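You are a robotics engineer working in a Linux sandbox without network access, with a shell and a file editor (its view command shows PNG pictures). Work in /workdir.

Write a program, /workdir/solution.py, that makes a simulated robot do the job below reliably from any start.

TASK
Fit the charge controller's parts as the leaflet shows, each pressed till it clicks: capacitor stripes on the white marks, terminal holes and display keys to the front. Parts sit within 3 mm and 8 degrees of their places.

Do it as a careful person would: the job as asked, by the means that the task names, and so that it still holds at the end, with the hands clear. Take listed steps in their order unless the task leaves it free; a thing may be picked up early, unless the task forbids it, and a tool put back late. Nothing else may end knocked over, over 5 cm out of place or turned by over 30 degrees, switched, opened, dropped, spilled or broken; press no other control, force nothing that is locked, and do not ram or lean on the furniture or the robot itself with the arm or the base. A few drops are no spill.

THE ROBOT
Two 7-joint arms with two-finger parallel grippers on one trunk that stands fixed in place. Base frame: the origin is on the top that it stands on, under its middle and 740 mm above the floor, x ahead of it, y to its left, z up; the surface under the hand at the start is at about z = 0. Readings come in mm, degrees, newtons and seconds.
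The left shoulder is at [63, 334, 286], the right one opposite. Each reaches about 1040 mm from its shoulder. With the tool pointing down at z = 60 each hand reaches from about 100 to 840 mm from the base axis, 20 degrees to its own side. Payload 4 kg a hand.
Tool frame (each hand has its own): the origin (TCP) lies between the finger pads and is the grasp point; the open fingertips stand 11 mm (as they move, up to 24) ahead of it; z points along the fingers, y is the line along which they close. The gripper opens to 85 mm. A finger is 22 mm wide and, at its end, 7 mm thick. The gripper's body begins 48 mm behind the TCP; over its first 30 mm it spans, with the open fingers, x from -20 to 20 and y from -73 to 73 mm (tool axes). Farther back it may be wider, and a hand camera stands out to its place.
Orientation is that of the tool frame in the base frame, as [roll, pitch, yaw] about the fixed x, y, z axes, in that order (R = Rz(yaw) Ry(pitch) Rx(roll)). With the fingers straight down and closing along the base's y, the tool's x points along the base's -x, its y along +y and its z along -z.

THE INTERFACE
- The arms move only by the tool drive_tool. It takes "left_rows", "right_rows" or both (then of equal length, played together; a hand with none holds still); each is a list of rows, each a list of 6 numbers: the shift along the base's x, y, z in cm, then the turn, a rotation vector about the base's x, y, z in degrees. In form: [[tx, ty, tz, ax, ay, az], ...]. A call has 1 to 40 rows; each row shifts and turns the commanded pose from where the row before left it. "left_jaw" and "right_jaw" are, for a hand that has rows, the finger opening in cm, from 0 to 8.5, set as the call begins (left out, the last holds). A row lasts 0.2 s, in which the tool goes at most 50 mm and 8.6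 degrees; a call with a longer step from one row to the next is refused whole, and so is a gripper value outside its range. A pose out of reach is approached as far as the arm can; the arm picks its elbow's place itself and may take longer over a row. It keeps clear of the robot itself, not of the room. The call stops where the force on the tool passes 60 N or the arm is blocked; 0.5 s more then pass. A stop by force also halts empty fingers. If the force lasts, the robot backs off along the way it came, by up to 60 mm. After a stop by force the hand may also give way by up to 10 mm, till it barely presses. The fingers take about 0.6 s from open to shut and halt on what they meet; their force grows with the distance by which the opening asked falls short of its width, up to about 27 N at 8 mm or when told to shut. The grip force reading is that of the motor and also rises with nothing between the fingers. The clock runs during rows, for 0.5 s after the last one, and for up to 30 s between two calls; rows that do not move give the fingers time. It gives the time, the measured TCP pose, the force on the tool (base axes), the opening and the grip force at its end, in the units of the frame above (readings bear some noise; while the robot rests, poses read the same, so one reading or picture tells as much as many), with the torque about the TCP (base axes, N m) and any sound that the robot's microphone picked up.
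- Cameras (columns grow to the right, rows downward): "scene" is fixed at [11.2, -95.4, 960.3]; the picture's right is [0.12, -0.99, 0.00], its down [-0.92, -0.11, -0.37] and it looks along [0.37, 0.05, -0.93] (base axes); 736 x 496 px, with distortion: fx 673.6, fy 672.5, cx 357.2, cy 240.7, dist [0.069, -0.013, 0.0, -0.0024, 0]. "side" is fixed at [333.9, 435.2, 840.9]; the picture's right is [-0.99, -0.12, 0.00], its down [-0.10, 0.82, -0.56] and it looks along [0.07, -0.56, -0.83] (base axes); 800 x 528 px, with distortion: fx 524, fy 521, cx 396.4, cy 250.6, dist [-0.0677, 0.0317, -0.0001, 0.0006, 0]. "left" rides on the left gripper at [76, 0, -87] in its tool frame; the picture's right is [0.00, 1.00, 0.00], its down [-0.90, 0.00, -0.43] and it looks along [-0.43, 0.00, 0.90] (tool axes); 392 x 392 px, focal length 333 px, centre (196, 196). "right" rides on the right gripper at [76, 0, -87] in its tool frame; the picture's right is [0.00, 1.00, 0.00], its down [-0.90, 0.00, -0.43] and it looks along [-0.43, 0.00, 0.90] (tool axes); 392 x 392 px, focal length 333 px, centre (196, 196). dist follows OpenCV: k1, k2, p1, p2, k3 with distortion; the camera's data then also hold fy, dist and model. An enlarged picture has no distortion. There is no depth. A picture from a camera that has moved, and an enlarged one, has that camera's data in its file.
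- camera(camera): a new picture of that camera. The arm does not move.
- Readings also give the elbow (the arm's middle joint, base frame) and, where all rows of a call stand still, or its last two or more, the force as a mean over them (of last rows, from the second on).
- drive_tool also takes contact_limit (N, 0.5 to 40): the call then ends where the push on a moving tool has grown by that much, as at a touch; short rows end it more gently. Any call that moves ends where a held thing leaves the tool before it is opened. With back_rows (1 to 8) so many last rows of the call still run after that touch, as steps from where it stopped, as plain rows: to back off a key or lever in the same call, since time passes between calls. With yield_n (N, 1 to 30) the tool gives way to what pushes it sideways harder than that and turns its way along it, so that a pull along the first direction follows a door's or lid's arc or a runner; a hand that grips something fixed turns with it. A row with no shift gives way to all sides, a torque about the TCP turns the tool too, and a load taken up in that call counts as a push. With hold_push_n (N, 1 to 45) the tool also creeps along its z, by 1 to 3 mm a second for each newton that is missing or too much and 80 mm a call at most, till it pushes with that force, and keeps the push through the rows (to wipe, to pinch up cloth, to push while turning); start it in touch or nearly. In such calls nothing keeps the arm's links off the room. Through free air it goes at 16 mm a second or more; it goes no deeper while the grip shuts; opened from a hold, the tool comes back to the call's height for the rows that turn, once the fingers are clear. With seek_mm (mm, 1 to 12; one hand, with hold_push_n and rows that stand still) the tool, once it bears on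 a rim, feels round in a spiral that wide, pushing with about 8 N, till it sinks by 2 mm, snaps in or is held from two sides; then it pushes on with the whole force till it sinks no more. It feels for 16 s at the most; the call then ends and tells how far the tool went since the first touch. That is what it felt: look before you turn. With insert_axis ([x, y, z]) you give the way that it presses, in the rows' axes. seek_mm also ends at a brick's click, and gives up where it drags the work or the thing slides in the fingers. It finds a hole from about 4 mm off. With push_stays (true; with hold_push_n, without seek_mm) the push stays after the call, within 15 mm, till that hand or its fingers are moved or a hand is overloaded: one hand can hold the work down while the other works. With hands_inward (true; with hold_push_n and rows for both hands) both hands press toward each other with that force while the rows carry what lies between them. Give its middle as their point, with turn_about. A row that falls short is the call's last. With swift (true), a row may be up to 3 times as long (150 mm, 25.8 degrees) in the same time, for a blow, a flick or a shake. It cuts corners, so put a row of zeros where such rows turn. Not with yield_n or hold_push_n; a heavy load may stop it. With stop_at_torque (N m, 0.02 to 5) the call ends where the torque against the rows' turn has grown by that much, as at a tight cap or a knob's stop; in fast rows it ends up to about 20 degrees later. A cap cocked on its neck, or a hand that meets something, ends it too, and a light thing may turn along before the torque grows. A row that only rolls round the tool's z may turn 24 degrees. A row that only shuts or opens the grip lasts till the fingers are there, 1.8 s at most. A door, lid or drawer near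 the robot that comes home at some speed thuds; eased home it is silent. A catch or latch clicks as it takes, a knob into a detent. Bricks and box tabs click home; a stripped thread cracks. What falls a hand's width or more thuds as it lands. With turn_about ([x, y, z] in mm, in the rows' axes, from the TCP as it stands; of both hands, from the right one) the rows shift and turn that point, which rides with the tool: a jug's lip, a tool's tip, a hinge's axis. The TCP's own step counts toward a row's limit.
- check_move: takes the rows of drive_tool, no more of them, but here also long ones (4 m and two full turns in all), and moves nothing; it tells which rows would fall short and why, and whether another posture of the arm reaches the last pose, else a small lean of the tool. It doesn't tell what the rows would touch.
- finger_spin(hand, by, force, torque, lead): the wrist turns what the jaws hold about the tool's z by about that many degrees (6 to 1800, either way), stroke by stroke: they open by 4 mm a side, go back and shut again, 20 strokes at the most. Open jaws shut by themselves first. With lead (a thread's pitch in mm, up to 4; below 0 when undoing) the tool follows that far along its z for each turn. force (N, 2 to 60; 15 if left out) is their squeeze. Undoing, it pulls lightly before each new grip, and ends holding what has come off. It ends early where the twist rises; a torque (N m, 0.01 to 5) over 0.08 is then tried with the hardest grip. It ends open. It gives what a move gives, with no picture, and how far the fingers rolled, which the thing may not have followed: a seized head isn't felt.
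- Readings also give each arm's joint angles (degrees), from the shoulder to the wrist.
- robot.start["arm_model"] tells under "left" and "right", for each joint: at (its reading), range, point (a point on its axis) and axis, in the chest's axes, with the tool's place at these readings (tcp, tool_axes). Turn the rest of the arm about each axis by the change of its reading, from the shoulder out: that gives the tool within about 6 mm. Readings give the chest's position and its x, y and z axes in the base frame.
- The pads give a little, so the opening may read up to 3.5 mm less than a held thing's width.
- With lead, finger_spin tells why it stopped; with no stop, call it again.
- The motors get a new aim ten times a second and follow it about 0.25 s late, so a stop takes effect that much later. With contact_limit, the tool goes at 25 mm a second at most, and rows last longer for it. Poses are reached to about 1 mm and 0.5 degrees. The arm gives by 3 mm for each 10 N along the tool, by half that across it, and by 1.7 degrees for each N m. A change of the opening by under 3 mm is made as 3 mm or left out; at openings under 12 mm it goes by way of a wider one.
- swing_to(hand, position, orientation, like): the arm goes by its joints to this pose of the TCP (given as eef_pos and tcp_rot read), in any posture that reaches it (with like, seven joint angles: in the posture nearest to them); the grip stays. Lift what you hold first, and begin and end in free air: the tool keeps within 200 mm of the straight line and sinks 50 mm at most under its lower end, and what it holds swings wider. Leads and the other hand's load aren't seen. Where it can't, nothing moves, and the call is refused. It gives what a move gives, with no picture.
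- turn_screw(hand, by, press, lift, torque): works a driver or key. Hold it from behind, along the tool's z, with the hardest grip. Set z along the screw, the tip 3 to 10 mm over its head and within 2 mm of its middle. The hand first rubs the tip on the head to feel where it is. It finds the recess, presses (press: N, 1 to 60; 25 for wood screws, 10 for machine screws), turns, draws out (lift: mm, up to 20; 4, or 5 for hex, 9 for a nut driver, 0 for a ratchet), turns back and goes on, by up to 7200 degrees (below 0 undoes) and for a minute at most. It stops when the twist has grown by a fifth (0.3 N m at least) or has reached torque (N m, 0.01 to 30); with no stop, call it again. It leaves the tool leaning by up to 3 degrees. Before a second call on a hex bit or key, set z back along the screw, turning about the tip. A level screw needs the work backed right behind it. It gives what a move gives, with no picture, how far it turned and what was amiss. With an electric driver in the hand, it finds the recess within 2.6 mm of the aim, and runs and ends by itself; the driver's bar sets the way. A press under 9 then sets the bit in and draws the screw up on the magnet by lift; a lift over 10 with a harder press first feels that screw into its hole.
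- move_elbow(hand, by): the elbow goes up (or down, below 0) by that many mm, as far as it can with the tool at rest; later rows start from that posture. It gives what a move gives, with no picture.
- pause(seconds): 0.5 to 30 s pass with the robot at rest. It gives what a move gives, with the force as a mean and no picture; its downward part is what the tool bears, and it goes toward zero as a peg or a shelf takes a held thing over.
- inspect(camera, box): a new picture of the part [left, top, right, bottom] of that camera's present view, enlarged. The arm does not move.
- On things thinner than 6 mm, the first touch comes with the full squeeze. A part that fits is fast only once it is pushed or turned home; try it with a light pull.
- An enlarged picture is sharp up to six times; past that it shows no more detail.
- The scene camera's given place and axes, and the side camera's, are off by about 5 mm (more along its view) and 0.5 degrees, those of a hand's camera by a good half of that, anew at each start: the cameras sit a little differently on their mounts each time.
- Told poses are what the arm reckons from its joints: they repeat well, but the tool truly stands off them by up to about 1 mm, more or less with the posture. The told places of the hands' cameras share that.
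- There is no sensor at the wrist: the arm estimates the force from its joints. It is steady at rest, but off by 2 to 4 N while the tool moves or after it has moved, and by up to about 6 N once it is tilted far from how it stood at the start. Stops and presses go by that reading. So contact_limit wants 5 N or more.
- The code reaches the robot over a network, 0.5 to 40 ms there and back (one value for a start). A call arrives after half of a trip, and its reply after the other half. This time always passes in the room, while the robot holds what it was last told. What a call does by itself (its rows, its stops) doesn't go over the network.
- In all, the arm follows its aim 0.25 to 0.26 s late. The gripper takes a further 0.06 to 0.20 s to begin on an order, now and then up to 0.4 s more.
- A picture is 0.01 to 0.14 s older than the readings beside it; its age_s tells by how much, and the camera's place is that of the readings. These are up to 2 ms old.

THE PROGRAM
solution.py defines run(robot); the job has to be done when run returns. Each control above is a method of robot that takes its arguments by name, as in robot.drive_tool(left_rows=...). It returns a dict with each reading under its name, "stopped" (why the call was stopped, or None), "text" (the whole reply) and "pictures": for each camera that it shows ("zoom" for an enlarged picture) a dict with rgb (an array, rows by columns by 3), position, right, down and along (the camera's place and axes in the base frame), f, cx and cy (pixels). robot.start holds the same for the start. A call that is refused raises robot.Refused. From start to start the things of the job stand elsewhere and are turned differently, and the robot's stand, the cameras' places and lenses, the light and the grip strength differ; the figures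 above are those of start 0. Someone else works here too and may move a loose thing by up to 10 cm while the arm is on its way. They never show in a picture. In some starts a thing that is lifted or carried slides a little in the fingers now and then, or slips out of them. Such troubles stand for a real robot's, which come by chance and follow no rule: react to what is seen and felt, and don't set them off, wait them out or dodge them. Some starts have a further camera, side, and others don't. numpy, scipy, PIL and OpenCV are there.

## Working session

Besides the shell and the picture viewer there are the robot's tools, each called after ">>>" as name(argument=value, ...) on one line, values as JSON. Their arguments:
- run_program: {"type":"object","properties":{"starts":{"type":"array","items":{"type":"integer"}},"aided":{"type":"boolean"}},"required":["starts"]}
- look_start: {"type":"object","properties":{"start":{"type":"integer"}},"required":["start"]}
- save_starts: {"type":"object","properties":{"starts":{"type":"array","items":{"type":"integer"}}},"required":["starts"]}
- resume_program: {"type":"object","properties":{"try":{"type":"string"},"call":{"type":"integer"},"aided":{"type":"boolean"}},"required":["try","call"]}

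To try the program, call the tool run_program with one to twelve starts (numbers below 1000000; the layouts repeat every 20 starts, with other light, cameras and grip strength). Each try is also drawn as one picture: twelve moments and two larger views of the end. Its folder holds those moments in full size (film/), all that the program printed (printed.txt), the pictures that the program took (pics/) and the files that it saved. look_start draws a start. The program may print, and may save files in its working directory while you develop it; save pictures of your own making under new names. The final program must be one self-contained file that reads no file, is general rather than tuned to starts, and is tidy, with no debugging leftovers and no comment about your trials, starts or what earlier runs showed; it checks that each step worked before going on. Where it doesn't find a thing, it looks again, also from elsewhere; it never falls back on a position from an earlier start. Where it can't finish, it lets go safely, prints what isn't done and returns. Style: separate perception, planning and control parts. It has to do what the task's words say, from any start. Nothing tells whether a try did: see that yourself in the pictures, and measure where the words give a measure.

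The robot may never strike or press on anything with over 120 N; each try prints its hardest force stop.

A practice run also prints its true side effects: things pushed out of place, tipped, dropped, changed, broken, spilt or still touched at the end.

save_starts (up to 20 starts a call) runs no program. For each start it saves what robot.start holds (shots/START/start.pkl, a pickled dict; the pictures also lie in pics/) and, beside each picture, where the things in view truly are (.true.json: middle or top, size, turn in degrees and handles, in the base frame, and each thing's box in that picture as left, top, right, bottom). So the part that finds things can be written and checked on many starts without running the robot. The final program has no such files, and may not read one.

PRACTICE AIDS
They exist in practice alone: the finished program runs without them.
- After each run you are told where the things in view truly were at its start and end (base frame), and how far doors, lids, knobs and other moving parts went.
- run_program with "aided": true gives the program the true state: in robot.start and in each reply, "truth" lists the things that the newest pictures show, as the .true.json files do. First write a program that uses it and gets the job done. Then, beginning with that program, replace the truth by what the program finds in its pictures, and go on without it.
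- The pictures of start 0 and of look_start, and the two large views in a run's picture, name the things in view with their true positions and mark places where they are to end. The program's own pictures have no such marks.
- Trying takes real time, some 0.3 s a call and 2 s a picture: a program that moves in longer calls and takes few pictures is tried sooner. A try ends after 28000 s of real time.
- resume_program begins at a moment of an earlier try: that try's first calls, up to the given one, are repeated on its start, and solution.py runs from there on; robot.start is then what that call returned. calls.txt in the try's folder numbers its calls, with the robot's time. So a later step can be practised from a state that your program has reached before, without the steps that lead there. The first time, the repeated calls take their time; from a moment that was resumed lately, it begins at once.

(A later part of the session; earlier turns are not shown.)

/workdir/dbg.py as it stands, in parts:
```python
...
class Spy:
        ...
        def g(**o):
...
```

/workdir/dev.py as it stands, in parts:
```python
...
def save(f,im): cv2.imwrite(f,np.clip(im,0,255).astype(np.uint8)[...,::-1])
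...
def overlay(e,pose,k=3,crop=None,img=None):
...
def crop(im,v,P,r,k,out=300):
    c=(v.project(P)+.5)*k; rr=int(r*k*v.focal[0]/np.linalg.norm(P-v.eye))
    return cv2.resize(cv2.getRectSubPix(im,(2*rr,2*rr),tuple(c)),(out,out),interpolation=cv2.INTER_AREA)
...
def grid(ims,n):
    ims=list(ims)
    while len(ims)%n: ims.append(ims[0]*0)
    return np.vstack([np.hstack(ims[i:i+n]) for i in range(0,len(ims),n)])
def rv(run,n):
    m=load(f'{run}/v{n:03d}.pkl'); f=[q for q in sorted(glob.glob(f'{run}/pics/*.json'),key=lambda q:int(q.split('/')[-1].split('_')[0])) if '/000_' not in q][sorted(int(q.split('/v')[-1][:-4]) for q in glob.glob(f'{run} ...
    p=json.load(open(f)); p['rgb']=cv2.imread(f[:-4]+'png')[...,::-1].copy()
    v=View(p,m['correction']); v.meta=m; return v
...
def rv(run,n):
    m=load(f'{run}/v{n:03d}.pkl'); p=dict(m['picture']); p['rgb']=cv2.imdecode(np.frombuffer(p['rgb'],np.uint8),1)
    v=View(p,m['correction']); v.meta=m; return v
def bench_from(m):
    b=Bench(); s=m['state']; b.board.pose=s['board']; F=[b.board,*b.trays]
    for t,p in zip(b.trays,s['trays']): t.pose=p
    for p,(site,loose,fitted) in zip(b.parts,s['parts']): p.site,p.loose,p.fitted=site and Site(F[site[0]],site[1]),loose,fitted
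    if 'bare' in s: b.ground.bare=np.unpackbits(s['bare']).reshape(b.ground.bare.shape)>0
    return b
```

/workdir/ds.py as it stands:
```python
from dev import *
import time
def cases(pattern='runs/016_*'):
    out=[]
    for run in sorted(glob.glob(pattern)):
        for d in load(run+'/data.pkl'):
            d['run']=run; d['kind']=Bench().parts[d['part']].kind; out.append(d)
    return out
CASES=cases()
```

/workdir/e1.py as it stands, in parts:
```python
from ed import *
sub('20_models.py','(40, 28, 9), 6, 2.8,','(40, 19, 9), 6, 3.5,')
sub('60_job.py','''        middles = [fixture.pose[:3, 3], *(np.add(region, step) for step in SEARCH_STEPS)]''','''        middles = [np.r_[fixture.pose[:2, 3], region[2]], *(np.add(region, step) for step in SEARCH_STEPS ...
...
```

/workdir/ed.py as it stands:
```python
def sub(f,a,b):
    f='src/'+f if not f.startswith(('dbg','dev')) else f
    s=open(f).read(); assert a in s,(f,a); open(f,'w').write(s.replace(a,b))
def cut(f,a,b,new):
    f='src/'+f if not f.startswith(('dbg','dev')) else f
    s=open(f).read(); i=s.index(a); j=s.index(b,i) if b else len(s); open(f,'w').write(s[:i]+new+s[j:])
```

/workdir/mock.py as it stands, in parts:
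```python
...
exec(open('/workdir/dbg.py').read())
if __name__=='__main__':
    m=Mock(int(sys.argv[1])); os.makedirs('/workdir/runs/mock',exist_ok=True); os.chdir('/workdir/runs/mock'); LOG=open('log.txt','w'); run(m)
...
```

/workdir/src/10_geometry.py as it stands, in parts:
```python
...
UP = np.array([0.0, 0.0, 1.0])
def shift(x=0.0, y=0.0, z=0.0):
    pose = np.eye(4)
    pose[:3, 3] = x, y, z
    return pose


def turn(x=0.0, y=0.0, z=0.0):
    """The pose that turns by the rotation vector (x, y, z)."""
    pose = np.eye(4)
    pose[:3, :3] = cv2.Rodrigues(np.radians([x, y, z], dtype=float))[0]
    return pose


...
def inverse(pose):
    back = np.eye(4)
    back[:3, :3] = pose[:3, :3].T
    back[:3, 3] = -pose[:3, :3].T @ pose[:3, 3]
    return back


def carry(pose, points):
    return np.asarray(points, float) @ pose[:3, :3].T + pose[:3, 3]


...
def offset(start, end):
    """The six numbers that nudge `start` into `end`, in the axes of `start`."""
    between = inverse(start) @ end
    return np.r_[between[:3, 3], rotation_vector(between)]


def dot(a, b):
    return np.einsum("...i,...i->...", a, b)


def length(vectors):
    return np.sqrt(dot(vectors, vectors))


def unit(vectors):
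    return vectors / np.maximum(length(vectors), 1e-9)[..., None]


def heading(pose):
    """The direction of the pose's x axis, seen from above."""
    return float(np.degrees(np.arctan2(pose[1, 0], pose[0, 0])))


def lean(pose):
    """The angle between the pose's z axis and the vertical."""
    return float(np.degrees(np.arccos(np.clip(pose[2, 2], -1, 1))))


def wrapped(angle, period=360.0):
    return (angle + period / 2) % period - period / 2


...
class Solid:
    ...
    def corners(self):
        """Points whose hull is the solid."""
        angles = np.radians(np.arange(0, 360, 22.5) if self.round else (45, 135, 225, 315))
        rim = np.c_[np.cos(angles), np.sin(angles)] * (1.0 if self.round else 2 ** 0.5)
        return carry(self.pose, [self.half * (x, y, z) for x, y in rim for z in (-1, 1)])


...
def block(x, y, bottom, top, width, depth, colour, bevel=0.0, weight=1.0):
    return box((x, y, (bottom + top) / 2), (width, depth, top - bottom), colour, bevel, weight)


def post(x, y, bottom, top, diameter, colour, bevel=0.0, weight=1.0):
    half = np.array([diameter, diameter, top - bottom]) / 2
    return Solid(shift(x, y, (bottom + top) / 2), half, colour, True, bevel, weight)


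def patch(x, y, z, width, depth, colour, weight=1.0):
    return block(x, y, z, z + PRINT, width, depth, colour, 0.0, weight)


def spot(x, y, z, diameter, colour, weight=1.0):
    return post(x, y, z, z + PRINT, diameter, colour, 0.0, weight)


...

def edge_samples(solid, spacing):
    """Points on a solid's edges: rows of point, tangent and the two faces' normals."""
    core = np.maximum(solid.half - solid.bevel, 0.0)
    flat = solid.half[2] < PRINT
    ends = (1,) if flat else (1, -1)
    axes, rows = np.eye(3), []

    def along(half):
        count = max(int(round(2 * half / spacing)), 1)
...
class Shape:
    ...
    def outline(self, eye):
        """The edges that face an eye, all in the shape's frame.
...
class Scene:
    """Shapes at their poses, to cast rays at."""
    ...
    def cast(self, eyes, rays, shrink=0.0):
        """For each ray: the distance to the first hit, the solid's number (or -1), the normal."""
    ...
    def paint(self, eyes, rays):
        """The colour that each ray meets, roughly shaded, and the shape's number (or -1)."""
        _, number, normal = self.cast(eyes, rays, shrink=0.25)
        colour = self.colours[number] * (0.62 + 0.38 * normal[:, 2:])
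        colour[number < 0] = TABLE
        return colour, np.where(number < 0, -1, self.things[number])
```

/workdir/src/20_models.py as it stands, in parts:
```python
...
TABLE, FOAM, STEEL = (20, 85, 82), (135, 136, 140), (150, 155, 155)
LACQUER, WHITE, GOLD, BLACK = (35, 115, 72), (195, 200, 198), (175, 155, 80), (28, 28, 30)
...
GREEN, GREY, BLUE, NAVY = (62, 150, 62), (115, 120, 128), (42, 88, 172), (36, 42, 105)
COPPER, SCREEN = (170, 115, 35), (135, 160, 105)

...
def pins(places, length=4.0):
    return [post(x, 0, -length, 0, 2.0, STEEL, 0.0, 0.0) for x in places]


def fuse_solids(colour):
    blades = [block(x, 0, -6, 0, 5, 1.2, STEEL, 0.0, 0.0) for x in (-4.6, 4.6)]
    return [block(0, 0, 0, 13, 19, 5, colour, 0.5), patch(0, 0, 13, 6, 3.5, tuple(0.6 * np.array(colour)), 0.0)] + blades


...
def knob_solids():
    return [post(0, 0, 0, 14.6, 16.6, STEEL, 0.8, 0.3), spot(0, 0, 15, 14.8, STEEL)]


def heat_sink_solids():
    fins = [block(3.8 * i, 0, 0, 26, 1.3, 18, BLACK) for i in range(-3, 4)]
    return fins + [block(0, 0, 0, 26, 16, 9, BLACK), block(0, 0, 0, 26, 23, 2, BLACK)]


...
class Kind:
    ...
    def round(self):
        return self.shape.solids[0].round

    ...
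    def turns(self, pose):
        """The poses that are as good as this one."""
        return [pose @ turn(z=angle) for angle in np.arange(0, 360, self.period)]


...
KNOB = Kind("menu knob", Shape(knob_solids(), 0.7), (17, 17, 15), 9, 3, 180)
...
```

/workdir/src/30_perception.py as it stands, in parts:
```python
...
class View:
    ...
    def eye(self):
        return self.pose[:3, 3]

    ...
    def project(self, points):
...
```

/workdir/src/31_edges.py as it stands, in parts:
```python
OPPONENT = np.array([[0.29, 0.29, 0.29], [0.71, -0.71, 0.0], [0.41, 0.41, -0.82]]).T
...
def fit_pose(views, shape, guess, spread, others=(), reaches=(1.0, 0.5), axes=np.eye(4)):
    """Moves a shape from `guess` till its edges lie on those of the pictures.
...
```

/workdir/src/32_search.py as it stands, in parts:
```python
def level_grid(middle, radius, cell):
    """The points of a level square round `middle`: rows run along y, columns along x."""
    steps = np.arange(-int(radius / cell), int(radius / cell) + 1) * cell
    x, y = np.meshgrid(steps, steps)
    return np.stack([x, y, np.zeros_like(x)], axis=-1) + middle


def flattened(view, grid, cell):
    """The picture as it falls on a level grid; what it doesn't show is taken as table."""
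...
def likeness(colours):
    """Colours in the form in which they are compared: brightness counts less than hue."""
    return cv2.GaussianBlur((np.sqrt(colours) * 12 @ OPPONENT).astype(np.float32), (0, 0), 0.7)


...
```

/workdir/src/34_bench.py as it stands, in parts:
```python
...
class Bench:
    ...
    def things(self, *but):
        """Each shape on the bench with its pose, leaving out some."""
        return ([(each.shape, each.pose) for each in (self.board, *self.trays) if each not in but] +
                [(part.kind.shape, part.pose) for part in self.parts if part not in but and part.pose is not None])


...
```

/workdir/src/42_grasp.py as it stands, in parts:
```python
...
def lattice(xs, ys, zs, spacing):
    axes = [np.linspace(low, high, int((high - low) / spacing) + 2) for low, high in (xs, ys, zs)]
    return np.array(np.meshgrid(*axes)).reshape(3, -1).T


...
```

View /tmp/a.png

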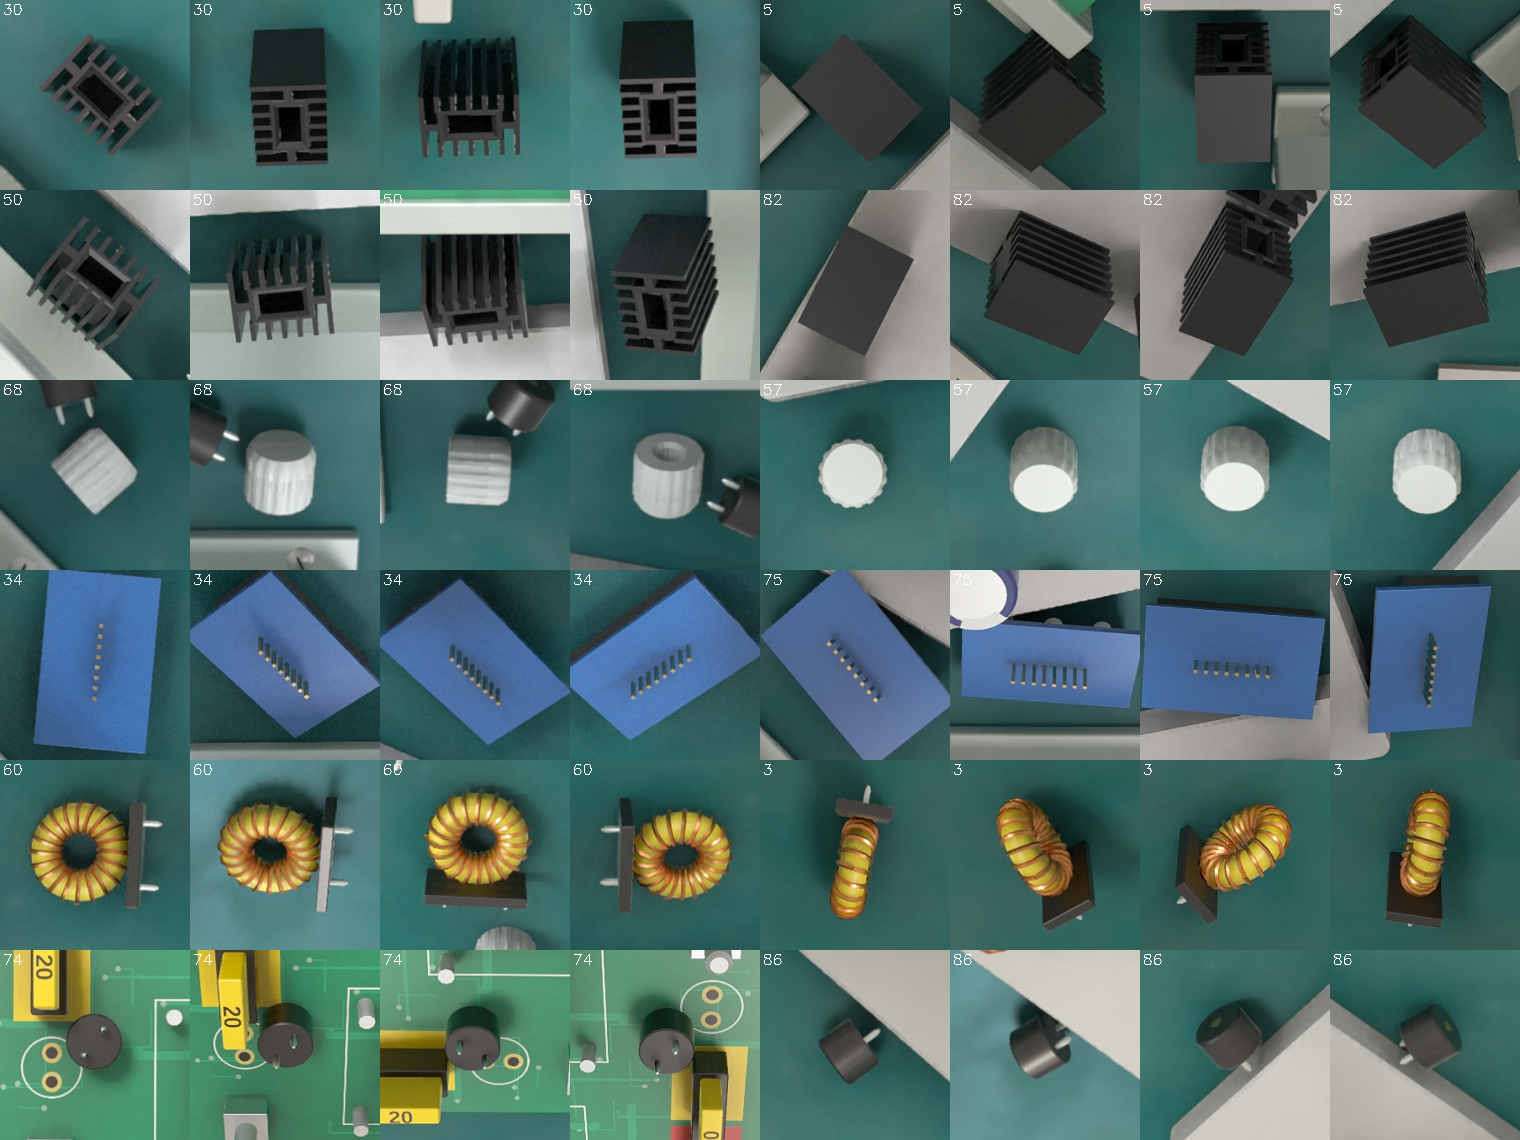

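```bash
cd /workdir && python3 - <<'EOF'
from ed import *
sub('20_models.py',"return [post(x, 0, -length, 0, 2.0, STEEL, 0.0, 0.0) for x in places]","return [post(x, 0, -length, 0, 1.8, STEEL, 0.4, 0.3) for x in places]")
sub('20_models.py',"blades = [block(x, 0, -6, 0, 5, 1.2, STEEL, 0.0, 0.0) for x in (-4.6, 4.6)]","blades = [block(x, 0, -6, 0, 5, 1.2, STEEL, 0.3, 0.3) for x in (-4.6, 4.6)]")
sub('20_models.py',"spot(0, 0, 15, 14.8, STEEL)]","spot(0, 0, 15, 14.8, STEEL), beneath(spot(0, 0, 0, 7.5, SHADE))]")
sub('20_models.py',"block(0, 0, 0, 26, 23, 2, BLACK)]","block(0, 0, 0, 26, 23, 2, BLACK), beneath(patch(0, 0, 0, 11.5, 6, (0, 0, 0)))]")
sub('20_models.py',"COPPER, SCREEN = (170, 115, 35), (135, 160, 105)","COPPER, SCREEN, SHADE = (170, 115, 35), (135, 160, 105), (85, 88, 90)")
sub('10_geometry.py',"def edge_samples(","def beneath(solid):\n    return replace(solid, pose=turn(x=180) @ solid.pose)\n\n\ndef edge_samples(")
EOF
cat > src/33_loose.py <<'EOF'


def tint(colours):
    """Colours in a form in which light and shade count little."""
    return np.log(colours + 14) @ OPPONENT * (1.0, 5.0, 5.0)


def affinity(colours, others):
    return 1 / (1 + dot(*[tint(colours) - tint(others)] * 2))


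def grain(colours):
    """The edges of a picture as vectors of twice their angle, so that light on dark is as dark on light."""
    smooth = likeness(colours)
    right, down = (cv2.Sobel(smooth, -1, *order, scale=1 / 8) for order in ((1, 0), (0, 1)))
    power = dot(right, right) + dot(down, down) + 2.0 ** 2
    return np.dstack([dot(right, right) - dot(down, down), 2 * dot(right, down)]) / power[..., None]


def facing(point, eye):
    """The frame at a point whose z axis goes to the eye."""
    sight = unit(eye - point)
    swing = np.cross(UP, sight)
    return shift(*point) @ turn(*unit(swing) * np.degrees(np.arccos(sight[2])))


class Album:
    """How a shape looks from all sides: its edges, and where it shows each of its colours."""

    def __init__(self, shape, distance):
        self.middle = (shape.corners.min(axis=0) + shape.corners.max(axis=0)) / 2
        radius = length(shape.corners - self.middle).max()
        self.cell = max(1.0, radius / 16)
        self.half = int(radius / self.cell) + 3
        self.palette, paints = np.unique(shape.colours, axis=0, return_inverse=True)
        plane = level_grid(np.zeros(3), (self.half + 0.1) * self.cell, self.cell / 2)
        rays, pictures, poses = unit(plane - distance * UP).reshape(-1, 3), [], []
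        for tilt in np.arange(0, 181, 22.5):
            count = max(4 * round(4 * np.sin(np.radians(tilt))), 1)
            for roll in np.arange(count) * 360 / count:
                pose = turn(x=tilt) @ turn(z=roll)
                _, number, normal = Scene([(shape, pose @ shift(*-self.middle))]).cast(distance * UP, rays)
                seen = (number >= 0).reshape(plane.shape[:2])
                colours = np.where(number[:, None] < 0, (255, 0, 255), shape.colours[number] * (0.9 + normal @ (0.1, 0.15, 0.1))[:, None])
                shares = (paints.ravel()[number][:, None] == np.arange(len(self.palette))) & (number >= 0)[:, None]
                layers = np.dstack([grain(colours.reshape(plane.shape)), shares.reshape(*plane.shape[:2], -1)])
                layers = cv2.GaussianBlur(layers.astype(np.float32), (0, 0), 1.0)
                for angle in range(0, 360, 10):
                    warp = cv2.getRotationMatrix2D((2 * self.half,) * 2, -angle, 1.0) / 2
                    picture = cv2.warpAffine(layers, warp, (2 * self.half + 1,) * 2, flags=cv2.INTER_NEAREST)
                    double = turn(z=2 * angle)[:2, :2].astype(np.float32)
                    picture[..., :2] = picture[..., :2] @ double.T
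                    pictures.append(picture)
                    poses.append(turn(z=angle) @ pose)
        self.pictures, self.poses = np.array(pictures), np.array(poses)
        self.turns = Rotation.from_matrix(self.poses[:, :3, :3])
        self.dues = (self.pictures[..., :2] ** 2).sum(axis=(1, 2, 3))

    def match(self, view, frame, known, reach):
        """For each of its pictures and each shift within `reach` cells in a frame's plane: how well the view agrees."""
        plane = carry(frame, level_grid(np.zeros(3), (self.half + reach + 0.1) * self.cell, self.cell / 2))
        colours = flattened(view, plane, self.cell / 2)
        behind = known.paint(view.eye, unit(plane - view.eye).reshape(-1, 3))[0].reshape(plane.shape)
        usual = np.maximum(affinity(colours, behind), FLOOR)
        shares = [np.tanh(np.log(affinity(colours, paint) / usual)) * COLOUR for paint in self.palette]
        layers = cv2.GaussianBlur(np.dstack([grain(colours), *shares]).astype(np.float32), (0, 0), 1.5)[::2, ::2]
        windows = np.lib.stride_tricks.sliding_window_view(layers, self.pictures.shape[1:])
        scores = self.pictures.reshape(len(self.poses), -1) @ windows.reshape((2 * reach + 1) ** 2, -1).T
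        return scores - DUE * self.dues[:, None]

    def guesses(self, views, point, known, count):
        """The poses near a point at which the shape agrees best with all the views."""
        reach = int(15 / self.cell)
        steps = lattice((-9, 9), (-9, 9), (-12, 12), 1.2 * self.cell)
        frames = [facing(point, view.eye) for view in views]
        poses, total = frames[0] @ self.poses, 0.0
        for view, frame in zip(views, frames):
            alike = np.abs(Rotation.from_matrix((inverse(frame) @ poses)[:, :3, :3]).as_quat() @ self.turns.as_quat().T)
            column, row = np.clip(np.round(steps @ frame[:3, :2] / self.cell).astype(int) + reach, 0, 2 * reach).T
            total = total + self.match(view, frame, known, reach)[alike.argmax(axis=1)][:, row * (2 * reach + 1) + column]
        chosen = []
        for index in np.argsort(-total.max(axis=1))[:400]:
            pose = shift(*steps[total[index].argmax()]) @ poses[index] @ shift(*-self.middle)
            if len(chosen) < count and all(length(offset(pose, other)[3:]) > 30 for other, _ in chosen):
                chosen.append((pose, total[index].max()))
        return chosen

FLOOR, COLOUR, DUE = 0.2, 0.15, 0.3
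EOF
cat > u2.py <<'EOF'
from ds import *
def setup(d):
    views=[rv(d['run'],n) for n in d['close']]; m=views[0].meta; b=bench_from(m); return views,b
def draw(im,v,kind,pose,k,col=(255,0,255)):
    p,_,idx,_=kind.shape.outline(carry(inverse(pose),v.eye)); w=carry(pose,p); dep=length(w-v.eye)
    ok=Scene([(kind.shape,pose)]).cast(v.eye,unit(w-v.eye),.5)[0]>dep-.5
    for q in (v.project(w[ok])+.5)*k-.5: cv2.circle(im,tuple(np.round(q*16).astype(int)),14,col,-1,cv2.LINE_AA,4)
    return im
def tile(v,kind,pose,c,text,out=150):
    im=draw(np.clip(255*(v.rgb/255)**.75,0,255).astype(np.uint8).copy(),v,kind,pose,1)
    im=crop(im,v,c,25,1,out); cv2.putText(im,text,(2,12),0,.4,(255,255,255)); return im
def centre(kind,pose): c=kind.shape.corners; return carry(pose,(c.min(0)+c.max(0))/2)
if __name__=='__main__':
    ims=[]; albums={}; rng=np.random.default_rng(0)
    for i in sorted(map(int,sys.argv[1:]),key=lambda i:CASES[i]['kind'].name):
        d=CASES[i]; kind=d['kind']; views,b=setup(d); c=np.array(d['truth']['centre'],float); t=time.time()
        if kind not in albums: albums={kind:Album(kind.shape,200)}
        t1=time.time(); g=albums[kind].guesses(views,c+rng.uniform(-1,1,3)*(4,4,7),Scene(b.things()),4)
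        print(i,kind.name[:8],d['truth']['tilt'],f'{t1-t:.1f} {time.time()-t1:.1f}s',' | '.join(f"{s:.0f} {lean(p):.0f} {length(centre(kind,p)-c):.1f}" for p,s in g))
        ims+=[tile(v,kind,g[0][0],c,str(i)) for v in views[:2]]
    save('/tmp/a.png',grid(ims,10))
EOF
python3 u2.py 0 1 2 3 4 5 6 8 9 10 11 13 14 17 18 19 20 25 27 33 34 44 68 74 54
```

```text
2 blue ter 0 0.6 1.3s 237 0 1.9 | 196 180 5.7 | 189 180 5.7 | 185 0 1.9
10 buzzer 90 0.2 0.6s 127 91 0.9 | 127 91 0.9 | 115 91 0.9 | 115 91 0.9
33 buzzer 35 0.0 0.5s 186 43 1.5 | 185 43 1.5 | 185 43 1.5 | 184 43 1.5
74 buzzer 180 0.0 0.6s 162 179 0.7 | 162 179 0.7 | 157 179 0.7 | 152 179 0.7
54 buzzer 133 0.0 0.5s 136 135 1.0 | 136 135 1.0 | 125 135 1.0 | 124 135 1.0
6 capacito 90 0.7 0.8s 245 89 0.8 | 240 91 4.7 | 217 89 1.0 | 205 91 4.7
8 capacito 12 0.0 0.7s 150 23 3.0 | 138 23 3.0 | 108 1 3.1 | 97 1 2.8
14 capacito 180 0.0 0.7s 69 172 2.6 | 52 172 2.6 | 51 172 0.8 | 47 172 4.0
34 display  180 0.7 0.9s 449 177 1.9 | 413 177 1.9 | 219 136 4.3 | 218 136 1.9
44 display  23 0.0 0.9s 427 21 2.6 | 299 21 8.8 | 290 21 2.2 | 227 24 6.4
1 green te 180 0.5 1.3s 335 179 2.3 | 302 179 0.8 | 234 90 3.9 | 233 1 5.7
17 green te 90 0.0 1.5s 277 90 2.2 | 263 90 2.2 | 200 178 3.3 | 187 178 3.3
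25 green te 0 0.0 1.3s 183 2 3.4 | 156 178 4.9 | 141 178 4.9 | 132 2 2.7
11 grey ter 180 0.5 1.5s 374 179 3.1 | 361 179 3.1 | 308 1 5.4 | 299 1 5.4
18 grey ter 90 0.0 1.5s 46 90 0.8 | 34 90 0.8 | -8 91 9.9 | -8 68 2.4
4 heat sin 0 1.0 1.0s 237 2 2.4 | 237 2 2.4 | 229 178 2.4 | 229 178 2.4
5 heat sin 90 0.0 1.0s 384 89 1.2 | 384 89 1.2 | 374 91 1.2 | 374 91 1.2
19 menu kno 0 0.5 1.0s 78 2 2.2 | 78 2 2.2 | 78 2 2.2 | 78 2 2.2
68 menu kno 90 0.0 0.9s 369 90 1.7 | 369 90 1.7 | 369 90 1.7 | 369 90 1.7
0 red fuse 90 0.4 1.4s 118 88 1.5 | 118 88 1.5 | 83 92 6.6 | 83 92 6.6
9 red fuse 90 0.0 1.3s 277 91 2.0 | 277 91 2.0 | 250 68 1.9 | 250 68 1.9
20 relay 90 0.5 0.9s 338 91 2.7 | 321 91 2.7 | 278 89 4.7 | 277 89 3.5
27 relay 109 0.0 1.1s 97 69 5.8 | 94 111 2.4 | 87 69 5.8 | 87 111 2.4
3 ring cho 89 0.9 1.0s 278 89 1.5 | 278 89 1.5 | 177 22 3.6 | 176 22 3.6
13 ring cho 107 0.0 0.9s 184 110 2.6 | 184 110 2.6 | 81 21 6.0 | 80 21 6.0
```

View /tmp/a.png

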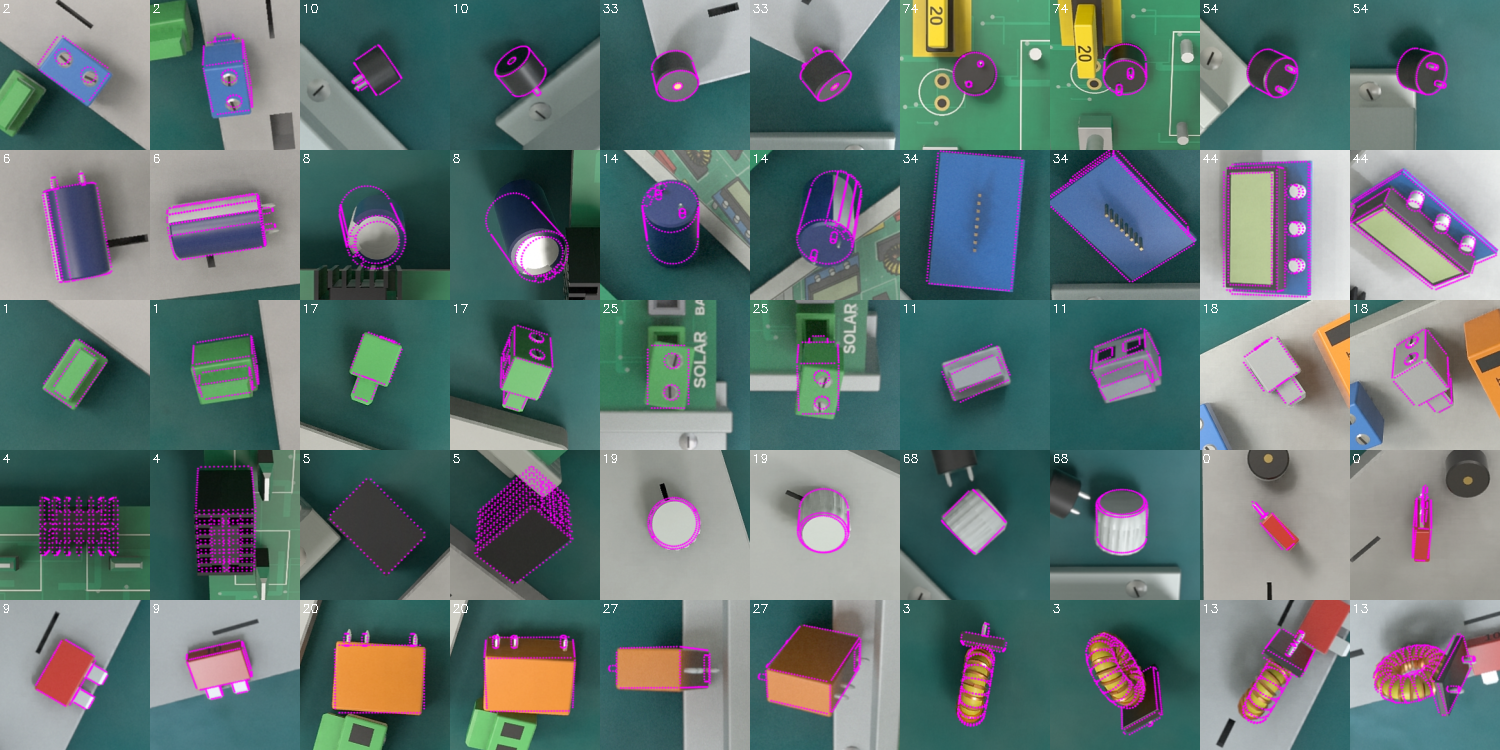

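```bash
cd /workdir && python3 - <<'EOF'
from ed import *
cut('33_loose.py',"FLOOR, COLOUR, DUE =",None,'''
def colour_merit(views, shape, pose, others):
    """How many square mm of the pictures have the colours that a shape at that pose would show, less those that don't."""
    corners, merit = carry(pose, shape.corners), 0.0
    middle, scene, known = corners.mean(axis=0), Scene([(shape, pose), *others]), Scene(others)
    for view in views:
        plane = carry(facing(middle, view.eye), level_grid(np.zeros(3), length(corners - middle).max(), 0.6))
        rays, colours = unit(plane - view.eye).reshape(-1, 3), flattened(view, plane, 0.6).reshape(-1, 3)
        number = scene.cast(view.eye, rays, 0.25)[1]
        own = (number >= 0) & (scene.things[number] == 0)
        usual = np.maximum(affinity(colours[own], known.paint(view.eye, rays[own])[0]), FLOOR)
        merit += 0.36 * np.tanh(np.log(affinity(colours[own], scene.colours[number[own]]) / usual)).sum()
    return merit


def find_loose(views, kind, point, others):
    """A part that lies in any attitude near a point, from pictures of several sides."""
    shape = kind.shape

    def settle(guess):
        fit = fit_pose(views, shape, guess, (3, 3, 3, 8, 8, 8), others, (2.5, 1.5, 1.0, 0.5))
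        return fit, (fit.support - 0.5) * fit.extent, colour_merit(views, shape, fit.pose, others)
    def rank(f): return f[1] + CW * f[2]
    guesses = Album(shape, 200).guesses(views, point, Scene(others), 4)
    first = [settle(guess) for guess,_ in guesses]
    best = max(first, key=rank)[0]
    middle = shift(z=kind.size[2] / 2)
    rolls = range(0, 360, 30 if kind.round else 180)
    flips = [middle @ turn(x=flip) @ turn(z=roll) @ inverse(middle) for flip in (0, 180) for roll in rolls if roll < kind.period]
    return sorted([settle(best.pose @ flip) for flip in flips], key=rank, reverse=True)

FLOOR, COLOUR, DUE, CW = 0.2, 0.15, 0.3, 0.2
''')
EOF
cat > u3.py <<'EOF'
from u2 import *
from multiprocessing import Pool
def err(kind,p,t):
    e=wrapped(heading(p)-t['yaw'],kind.period)
    return f"d{length(centre(kind,p)-t['centre']):.1f} t{lean(p)-t['tilt']:+.0f} y{e:+.0f}"+('?' if abs(p[2,0])>.97 or kind is KNOB else '')
def one(i):
    d=CASES[i]; kind=d['kind']
    if not d['close']: return None
    rng=np.random.default_rng(i); views,b=setup(d); c=np.array(d['truth']['centre'],float); t=time.time()
    F=find_loose(views,kind,c+rng.uniform(-1,1,3)*(4,4,7),b.things()); f=F[0][0]
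    return f.pose,f"{i} {kind.name[:6]} {d['truth']['tilt']} {time.time()-t:.0f}s {err(kind,f.pose,d['truth'])} s{f.support:.2f} "+' '.join(f"{x[1]:.0f}/{x[2]:.0f}" for x in F[:2]),[tile(v,kind,f.pose,c,str(i)) for v in views[:2]]
if __name__=='__main__':
    cv2.setNumThreads(1)
    ids=list(map(int,sys.argv[1:])) or range(96)
    with Pool(2) as P: R=[r for r in P.map(one,ids,1) if r]
    for k,r in enumerate(R): print(f'{r[1]:62}',end='\n' if k%2 else '')
    save('/tmp/a.png',grid(sum((r[2] for r in R[:40]),[]),10))
EOF
export OMP_NUM_THREADS=1 OPENBLAS_NUM_THREADS=1; time python3 u3.py
```

```text
0 red fu 90 3s d0.8 t-2 y-73? s0.75 102/23 70/7               1 green  180 4s d0.4 t-1 y-0 s0.64 55/1054 6/950              
2 blue t 0 4s d1.2 t+1 y-0 s0.80 110/406 74/226               3 ring c 89 5s d0.6 t+0 y-15? s0.75 98/795 -133/-124          
4 heat s 0 5s d1.2 t+0 y+0 s0.74 148/1701 101/1638            5 heat s 90 4s d0.9 t-0 y-79? s0.61 53/2355 46/2360           
6 capaci 90 10s d0.2 t+0 y-0 s0.83 228/-180 186/-68           7 capaci 90 9s d0.3 t-0 y+0 s0.84 225/218 222/128             
8 capaci 12 9s d1.3 t-1 y+1 s0.56 45/760 -35/599              9 red fu 90 3s d1.9 t-3 y+0 s0.73 113/304 82/152              
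10 buzzer 90 3s d1.8 t+2 y+7 s0.52 6/437 1/438                11 grey t 180 3s d1.9 t-2 y+0 s0.64 58/1299 12/1297           
12 blue t 0 3s d1.7 t+0 y-0 s0.91 167/397 78/221              13 ring c 107 3s d1.8 t+0 y-2 s0.77 119/490 -137/-200         
14 capaci 180 5s d1.3 t-1 y+0 s0.50 -2/512 -38/458            16 yellow 90 2s d1.5 t-3 y-1 s0.74 114/397 73/153             
17 green  90 3s d1.5 t+2 y-167? s0.64 60/1080 20/1002         18 grey t 90 3s d1.3 t-0 y-78? s0.82 106/-81 55/-76           
19 menu k 0 3s d2.0 t+1 y+19? s0.80 123/49 123/49             20 relay 90 3s d1.9 t-0 y-0 s0.78 155/1554 114/1491           
21 heat s 90 2s d1.9 t+0 y+1 s0.77 110/1239 104/1244          22 heat s 101 3s d1.9 t-0 y+1? s0.72 124/1970 109/1966        
23 capaci 90 6s d1.8 t-1 y-0 s0.61 84/1154 63/1056            24 yellow 90 2s d2.0 t-3 y+0 s0.66 76/242 66/233              
25 green  0 3s d1.9 t+1 y-0 s0.68 74/488 33/353               26 blue t 0 3s d1.7 t+1 y+0 s0.75 90/796 47/564               
27 relay 109 3s d2.2 t+0 y+0 s0.83 178/77 164/69              28 relay 147 3s d2.1 t-0 y+0 s0.74 133/1243 119/1211          
29 ring c 89 3s d1.1 t+0 y+10? s0.85 151/587 -156/-330        30 heat s 180 3s d2.1 t-0 y+0 s0.74 237/1736 236/1728         
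31 capaci 90 6s d1.2 t-0 y+0 s0.66 145/1514 77/1337           32 capaci 90 7s d1.0 t-0 y+0 s0.58 69/1009 74/853             
33 buzzer 35 3s d1.3 t+2 y-1 s0.80 145/462 143/463            34 displa 180 3s d2.0 t-0 y-0 s0.77 214/2892 141/2701         
35 green  0 3s d1.7 t+1 y-0 s0.78 115/744 72/529              36 blue t 0 3s d0.8 t+0 y-0 s0.92 196/896 107/677             
37 relay 90 3s d1.3 t+0 y+0 s0.84 197/939 159/923             38 capaci 90 9s d1.8 t-0 y+0 s0.58 74/1418 35/1337            
39 capaci 90 9s d1.6 t+0 y-1 s0.84 290/309 218/335            40 capaci 90 5s d0.7 t-1 y+0 s0.66 64/622 81/457              
41 red fu 90 3s d2.2 t+1 y+0 s0.81 148/453 75/447             42 yellow 90 3s d1.4 t+1 y-0 s0.76 120/-483 87/-672           
43 buzzer 90 3s d1.8 t-4 y-7 s0.55 19/319 16/324              44 displa 23 4s d1.9 t+0 y-1 s0.87 621/1298 -263/-747         
45 grey t 90 4s d2.0 t-0 y+1 s0.67 55/1373 38/971             46 menu k 0 3s d2.3 t+1 y-1? s0.71 86/110 86/110              
47 relay 90 4s d0.7 t+1 y-1 s0.80 185/913 113/850             48 ring c 89 4s d1.1 t+0 y+26? s0.91 172/253 -141/-402        
49 heat s 0 4s d1.4 t+87 y-9? s0.55 27/1187 11/1164           50 heat s 163 4s d2.6 t+1 y-4 s0.40 -89/1516 -121/1514        
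51 capaci 180 10s d1.2 t-1 y+0 s0.61 67/798 -4/665            52 capaci 90 7s d0.9 t+1 y-0 s0.84 246/251 217/159            
53 red fu 90 2s d1.5 t+1 y+1 s0.81 122/454 79/216             54 buzzer 133 3s d1.4 t-1 y-2 s0.68 71/580 70/580             
55 displa 8 4s d0.7 t-0 y-0 s0.75 410/2492 -449/339           56 grey t 0 4s d1.5 t+1 y+0 s0.81 111/-144 82/-193            
57 menu k 0 3s d1.8 t+1 y-42? s0.87 150/1009 150/1010         58 relay 90 4s d1.4 t-0 y+1 s0.93 246/1217 214/1140           
59 relay 90 4s d1.8 t-0 y-0 s0.93 254/1692 227/1664           60 ring c 95 4s d1.4 t-2 y+1 s0.59 39/1032 -179/361           
61 heat s 0 4s d1.1 t+0 y+0 s0.74 231/1041 220/865            62 heat s 90 4s d1.8 t+0 y+0 s0.53 21/2293 14/2289            
63 capaci 90 9s d1.9 t+0 y+1 s0.72 191/995 134/966            64 yellow 90 3s d2.1 t+1 y-0 s0.90 189/555 120/249            
65 buzzer 90 4s d1.0 t+0 y-0 s0.69 83/546 74/544              66 green  90 4s d2.1 t-1 y+1 s0.60 36/1284 -20/746            
67 grey t 90 5s d2.1 t+1 y-98? s0.50 1/1002 -24/1003          68 menu k 90 4s d1.4 t+1 y+1? s0.70 46/990 34/990             
69 relay 90 4s d1.7 t-0 y-0 s0.85 197/1441 189/1437           70 heat s 166 5s d1.9 t-9 y-1 s0.44 -46/1523 -75/1518         
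71 capaci 90 7s d1.6 t+0 y-0 s0.56 51/1212 56/1037            72 capaci 107 8s d1.4 t-1 y-1 s0.46 -21/975 -34/973           
73 red fu 90 2s d1.2 t+5 y+1 s0.76 129/437 57/425             74 buzzer 180 3s d1.2 t-2 y-5 s0.69 61/378 41/375             
75 displa 168 5s d1.4 t+0 y-0 s0.79 204/1660 166/1670         76 grey t 0 3s d1.2 t+1 y-0 s0.88 134/490 97/473              
77 blue t 0 4s d1.7 t+1 y-0 s0.79 108/637 56/408              78 menu k 0 3s d2.1 t+1 y-59? s0.78 116/998 115/998           
79 relay 90 4s d1.3 t+0 y+0 s0.81 180/1631 166/1564           80 ring c 98 4s d1.8 t-0 y+0 s0.64 63/1201 -117/188           
81 heat s 0 4s d0.9 t+1 y+0 s0.65 123/1663 95/1550            82 heat s 90 4s d1.7 t+0 y-67? s0.84 171/2145 161/2140        
83 capaci 90 8s d2.4 t-0 y-0 s0.56 50/380 16/529              84 red fu 180 2s d2.4 t-0 y+0 s0.88 159/252 137/255           
85 yellow 90 2s d1.1 t+1 y-1 s0.83 125/212 81/25              86 buzzer 90 3s d1.5 t+1 y+70? s0.62 54/523 52/524            
87 displa 19 4s d1.9 t-0 y-0 s0.70 315/2369 -461/59           88 green  0 4s d1.3 t+1 y-0 s0.75 99/637 76/487               
89 blue t 90 4s d1.4 t+2 y-0 s0.77 140/806 108/362            90 menu k 0 3s d2.1 t+1 y-17? s0.86 146/52 144/52             
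91 relay 23 4s d1.1 t+0 y-1 s0.81 187/193 174/88              92 ring c 66 5s d1.8 t-0 y-0 s0.63 51/1211 -134/175           
93 capaci 90 8s d2.1 t+0 y+0 s0.79 266/1379 196/1207          94 capaci 90 9s d1.5 t+1 y+1 s0.67 163/1246 138/1094          
95 capaci 90 8s d2.1 t-0 y+0 s0.66 117/898 108/906            
real	3m31.730s
user	6m18.888s
sys	0m27.687s
```

```bash
cd /workdir && cat > u4.py <<'EOF'
from u2 import *
ims=[]
for i in map(int,sys.argv[1:]):
    d=CASES[i]; kind=d['kind']; rng=np.random.default_rng(i); views,b=setup(d); c=np.array(d['truth']['centre'],float)
    F=find_loose(views,kind,c+rng.uniform(-1,1,3)*(4,4,7),b.things()); f=F[0][0]
    for o in (f.outlines*2)[:4]:
        o.view.rgb=255*(o.view.rgb/255)**.7
        ims.append(crop(overlay(o,f.pose,3),o.view,c,22,3,380))
save('/tmp/a.png',grid(ims,4))
EOF
python3 u4.py 30 49 70
```

```text
(no output)
```

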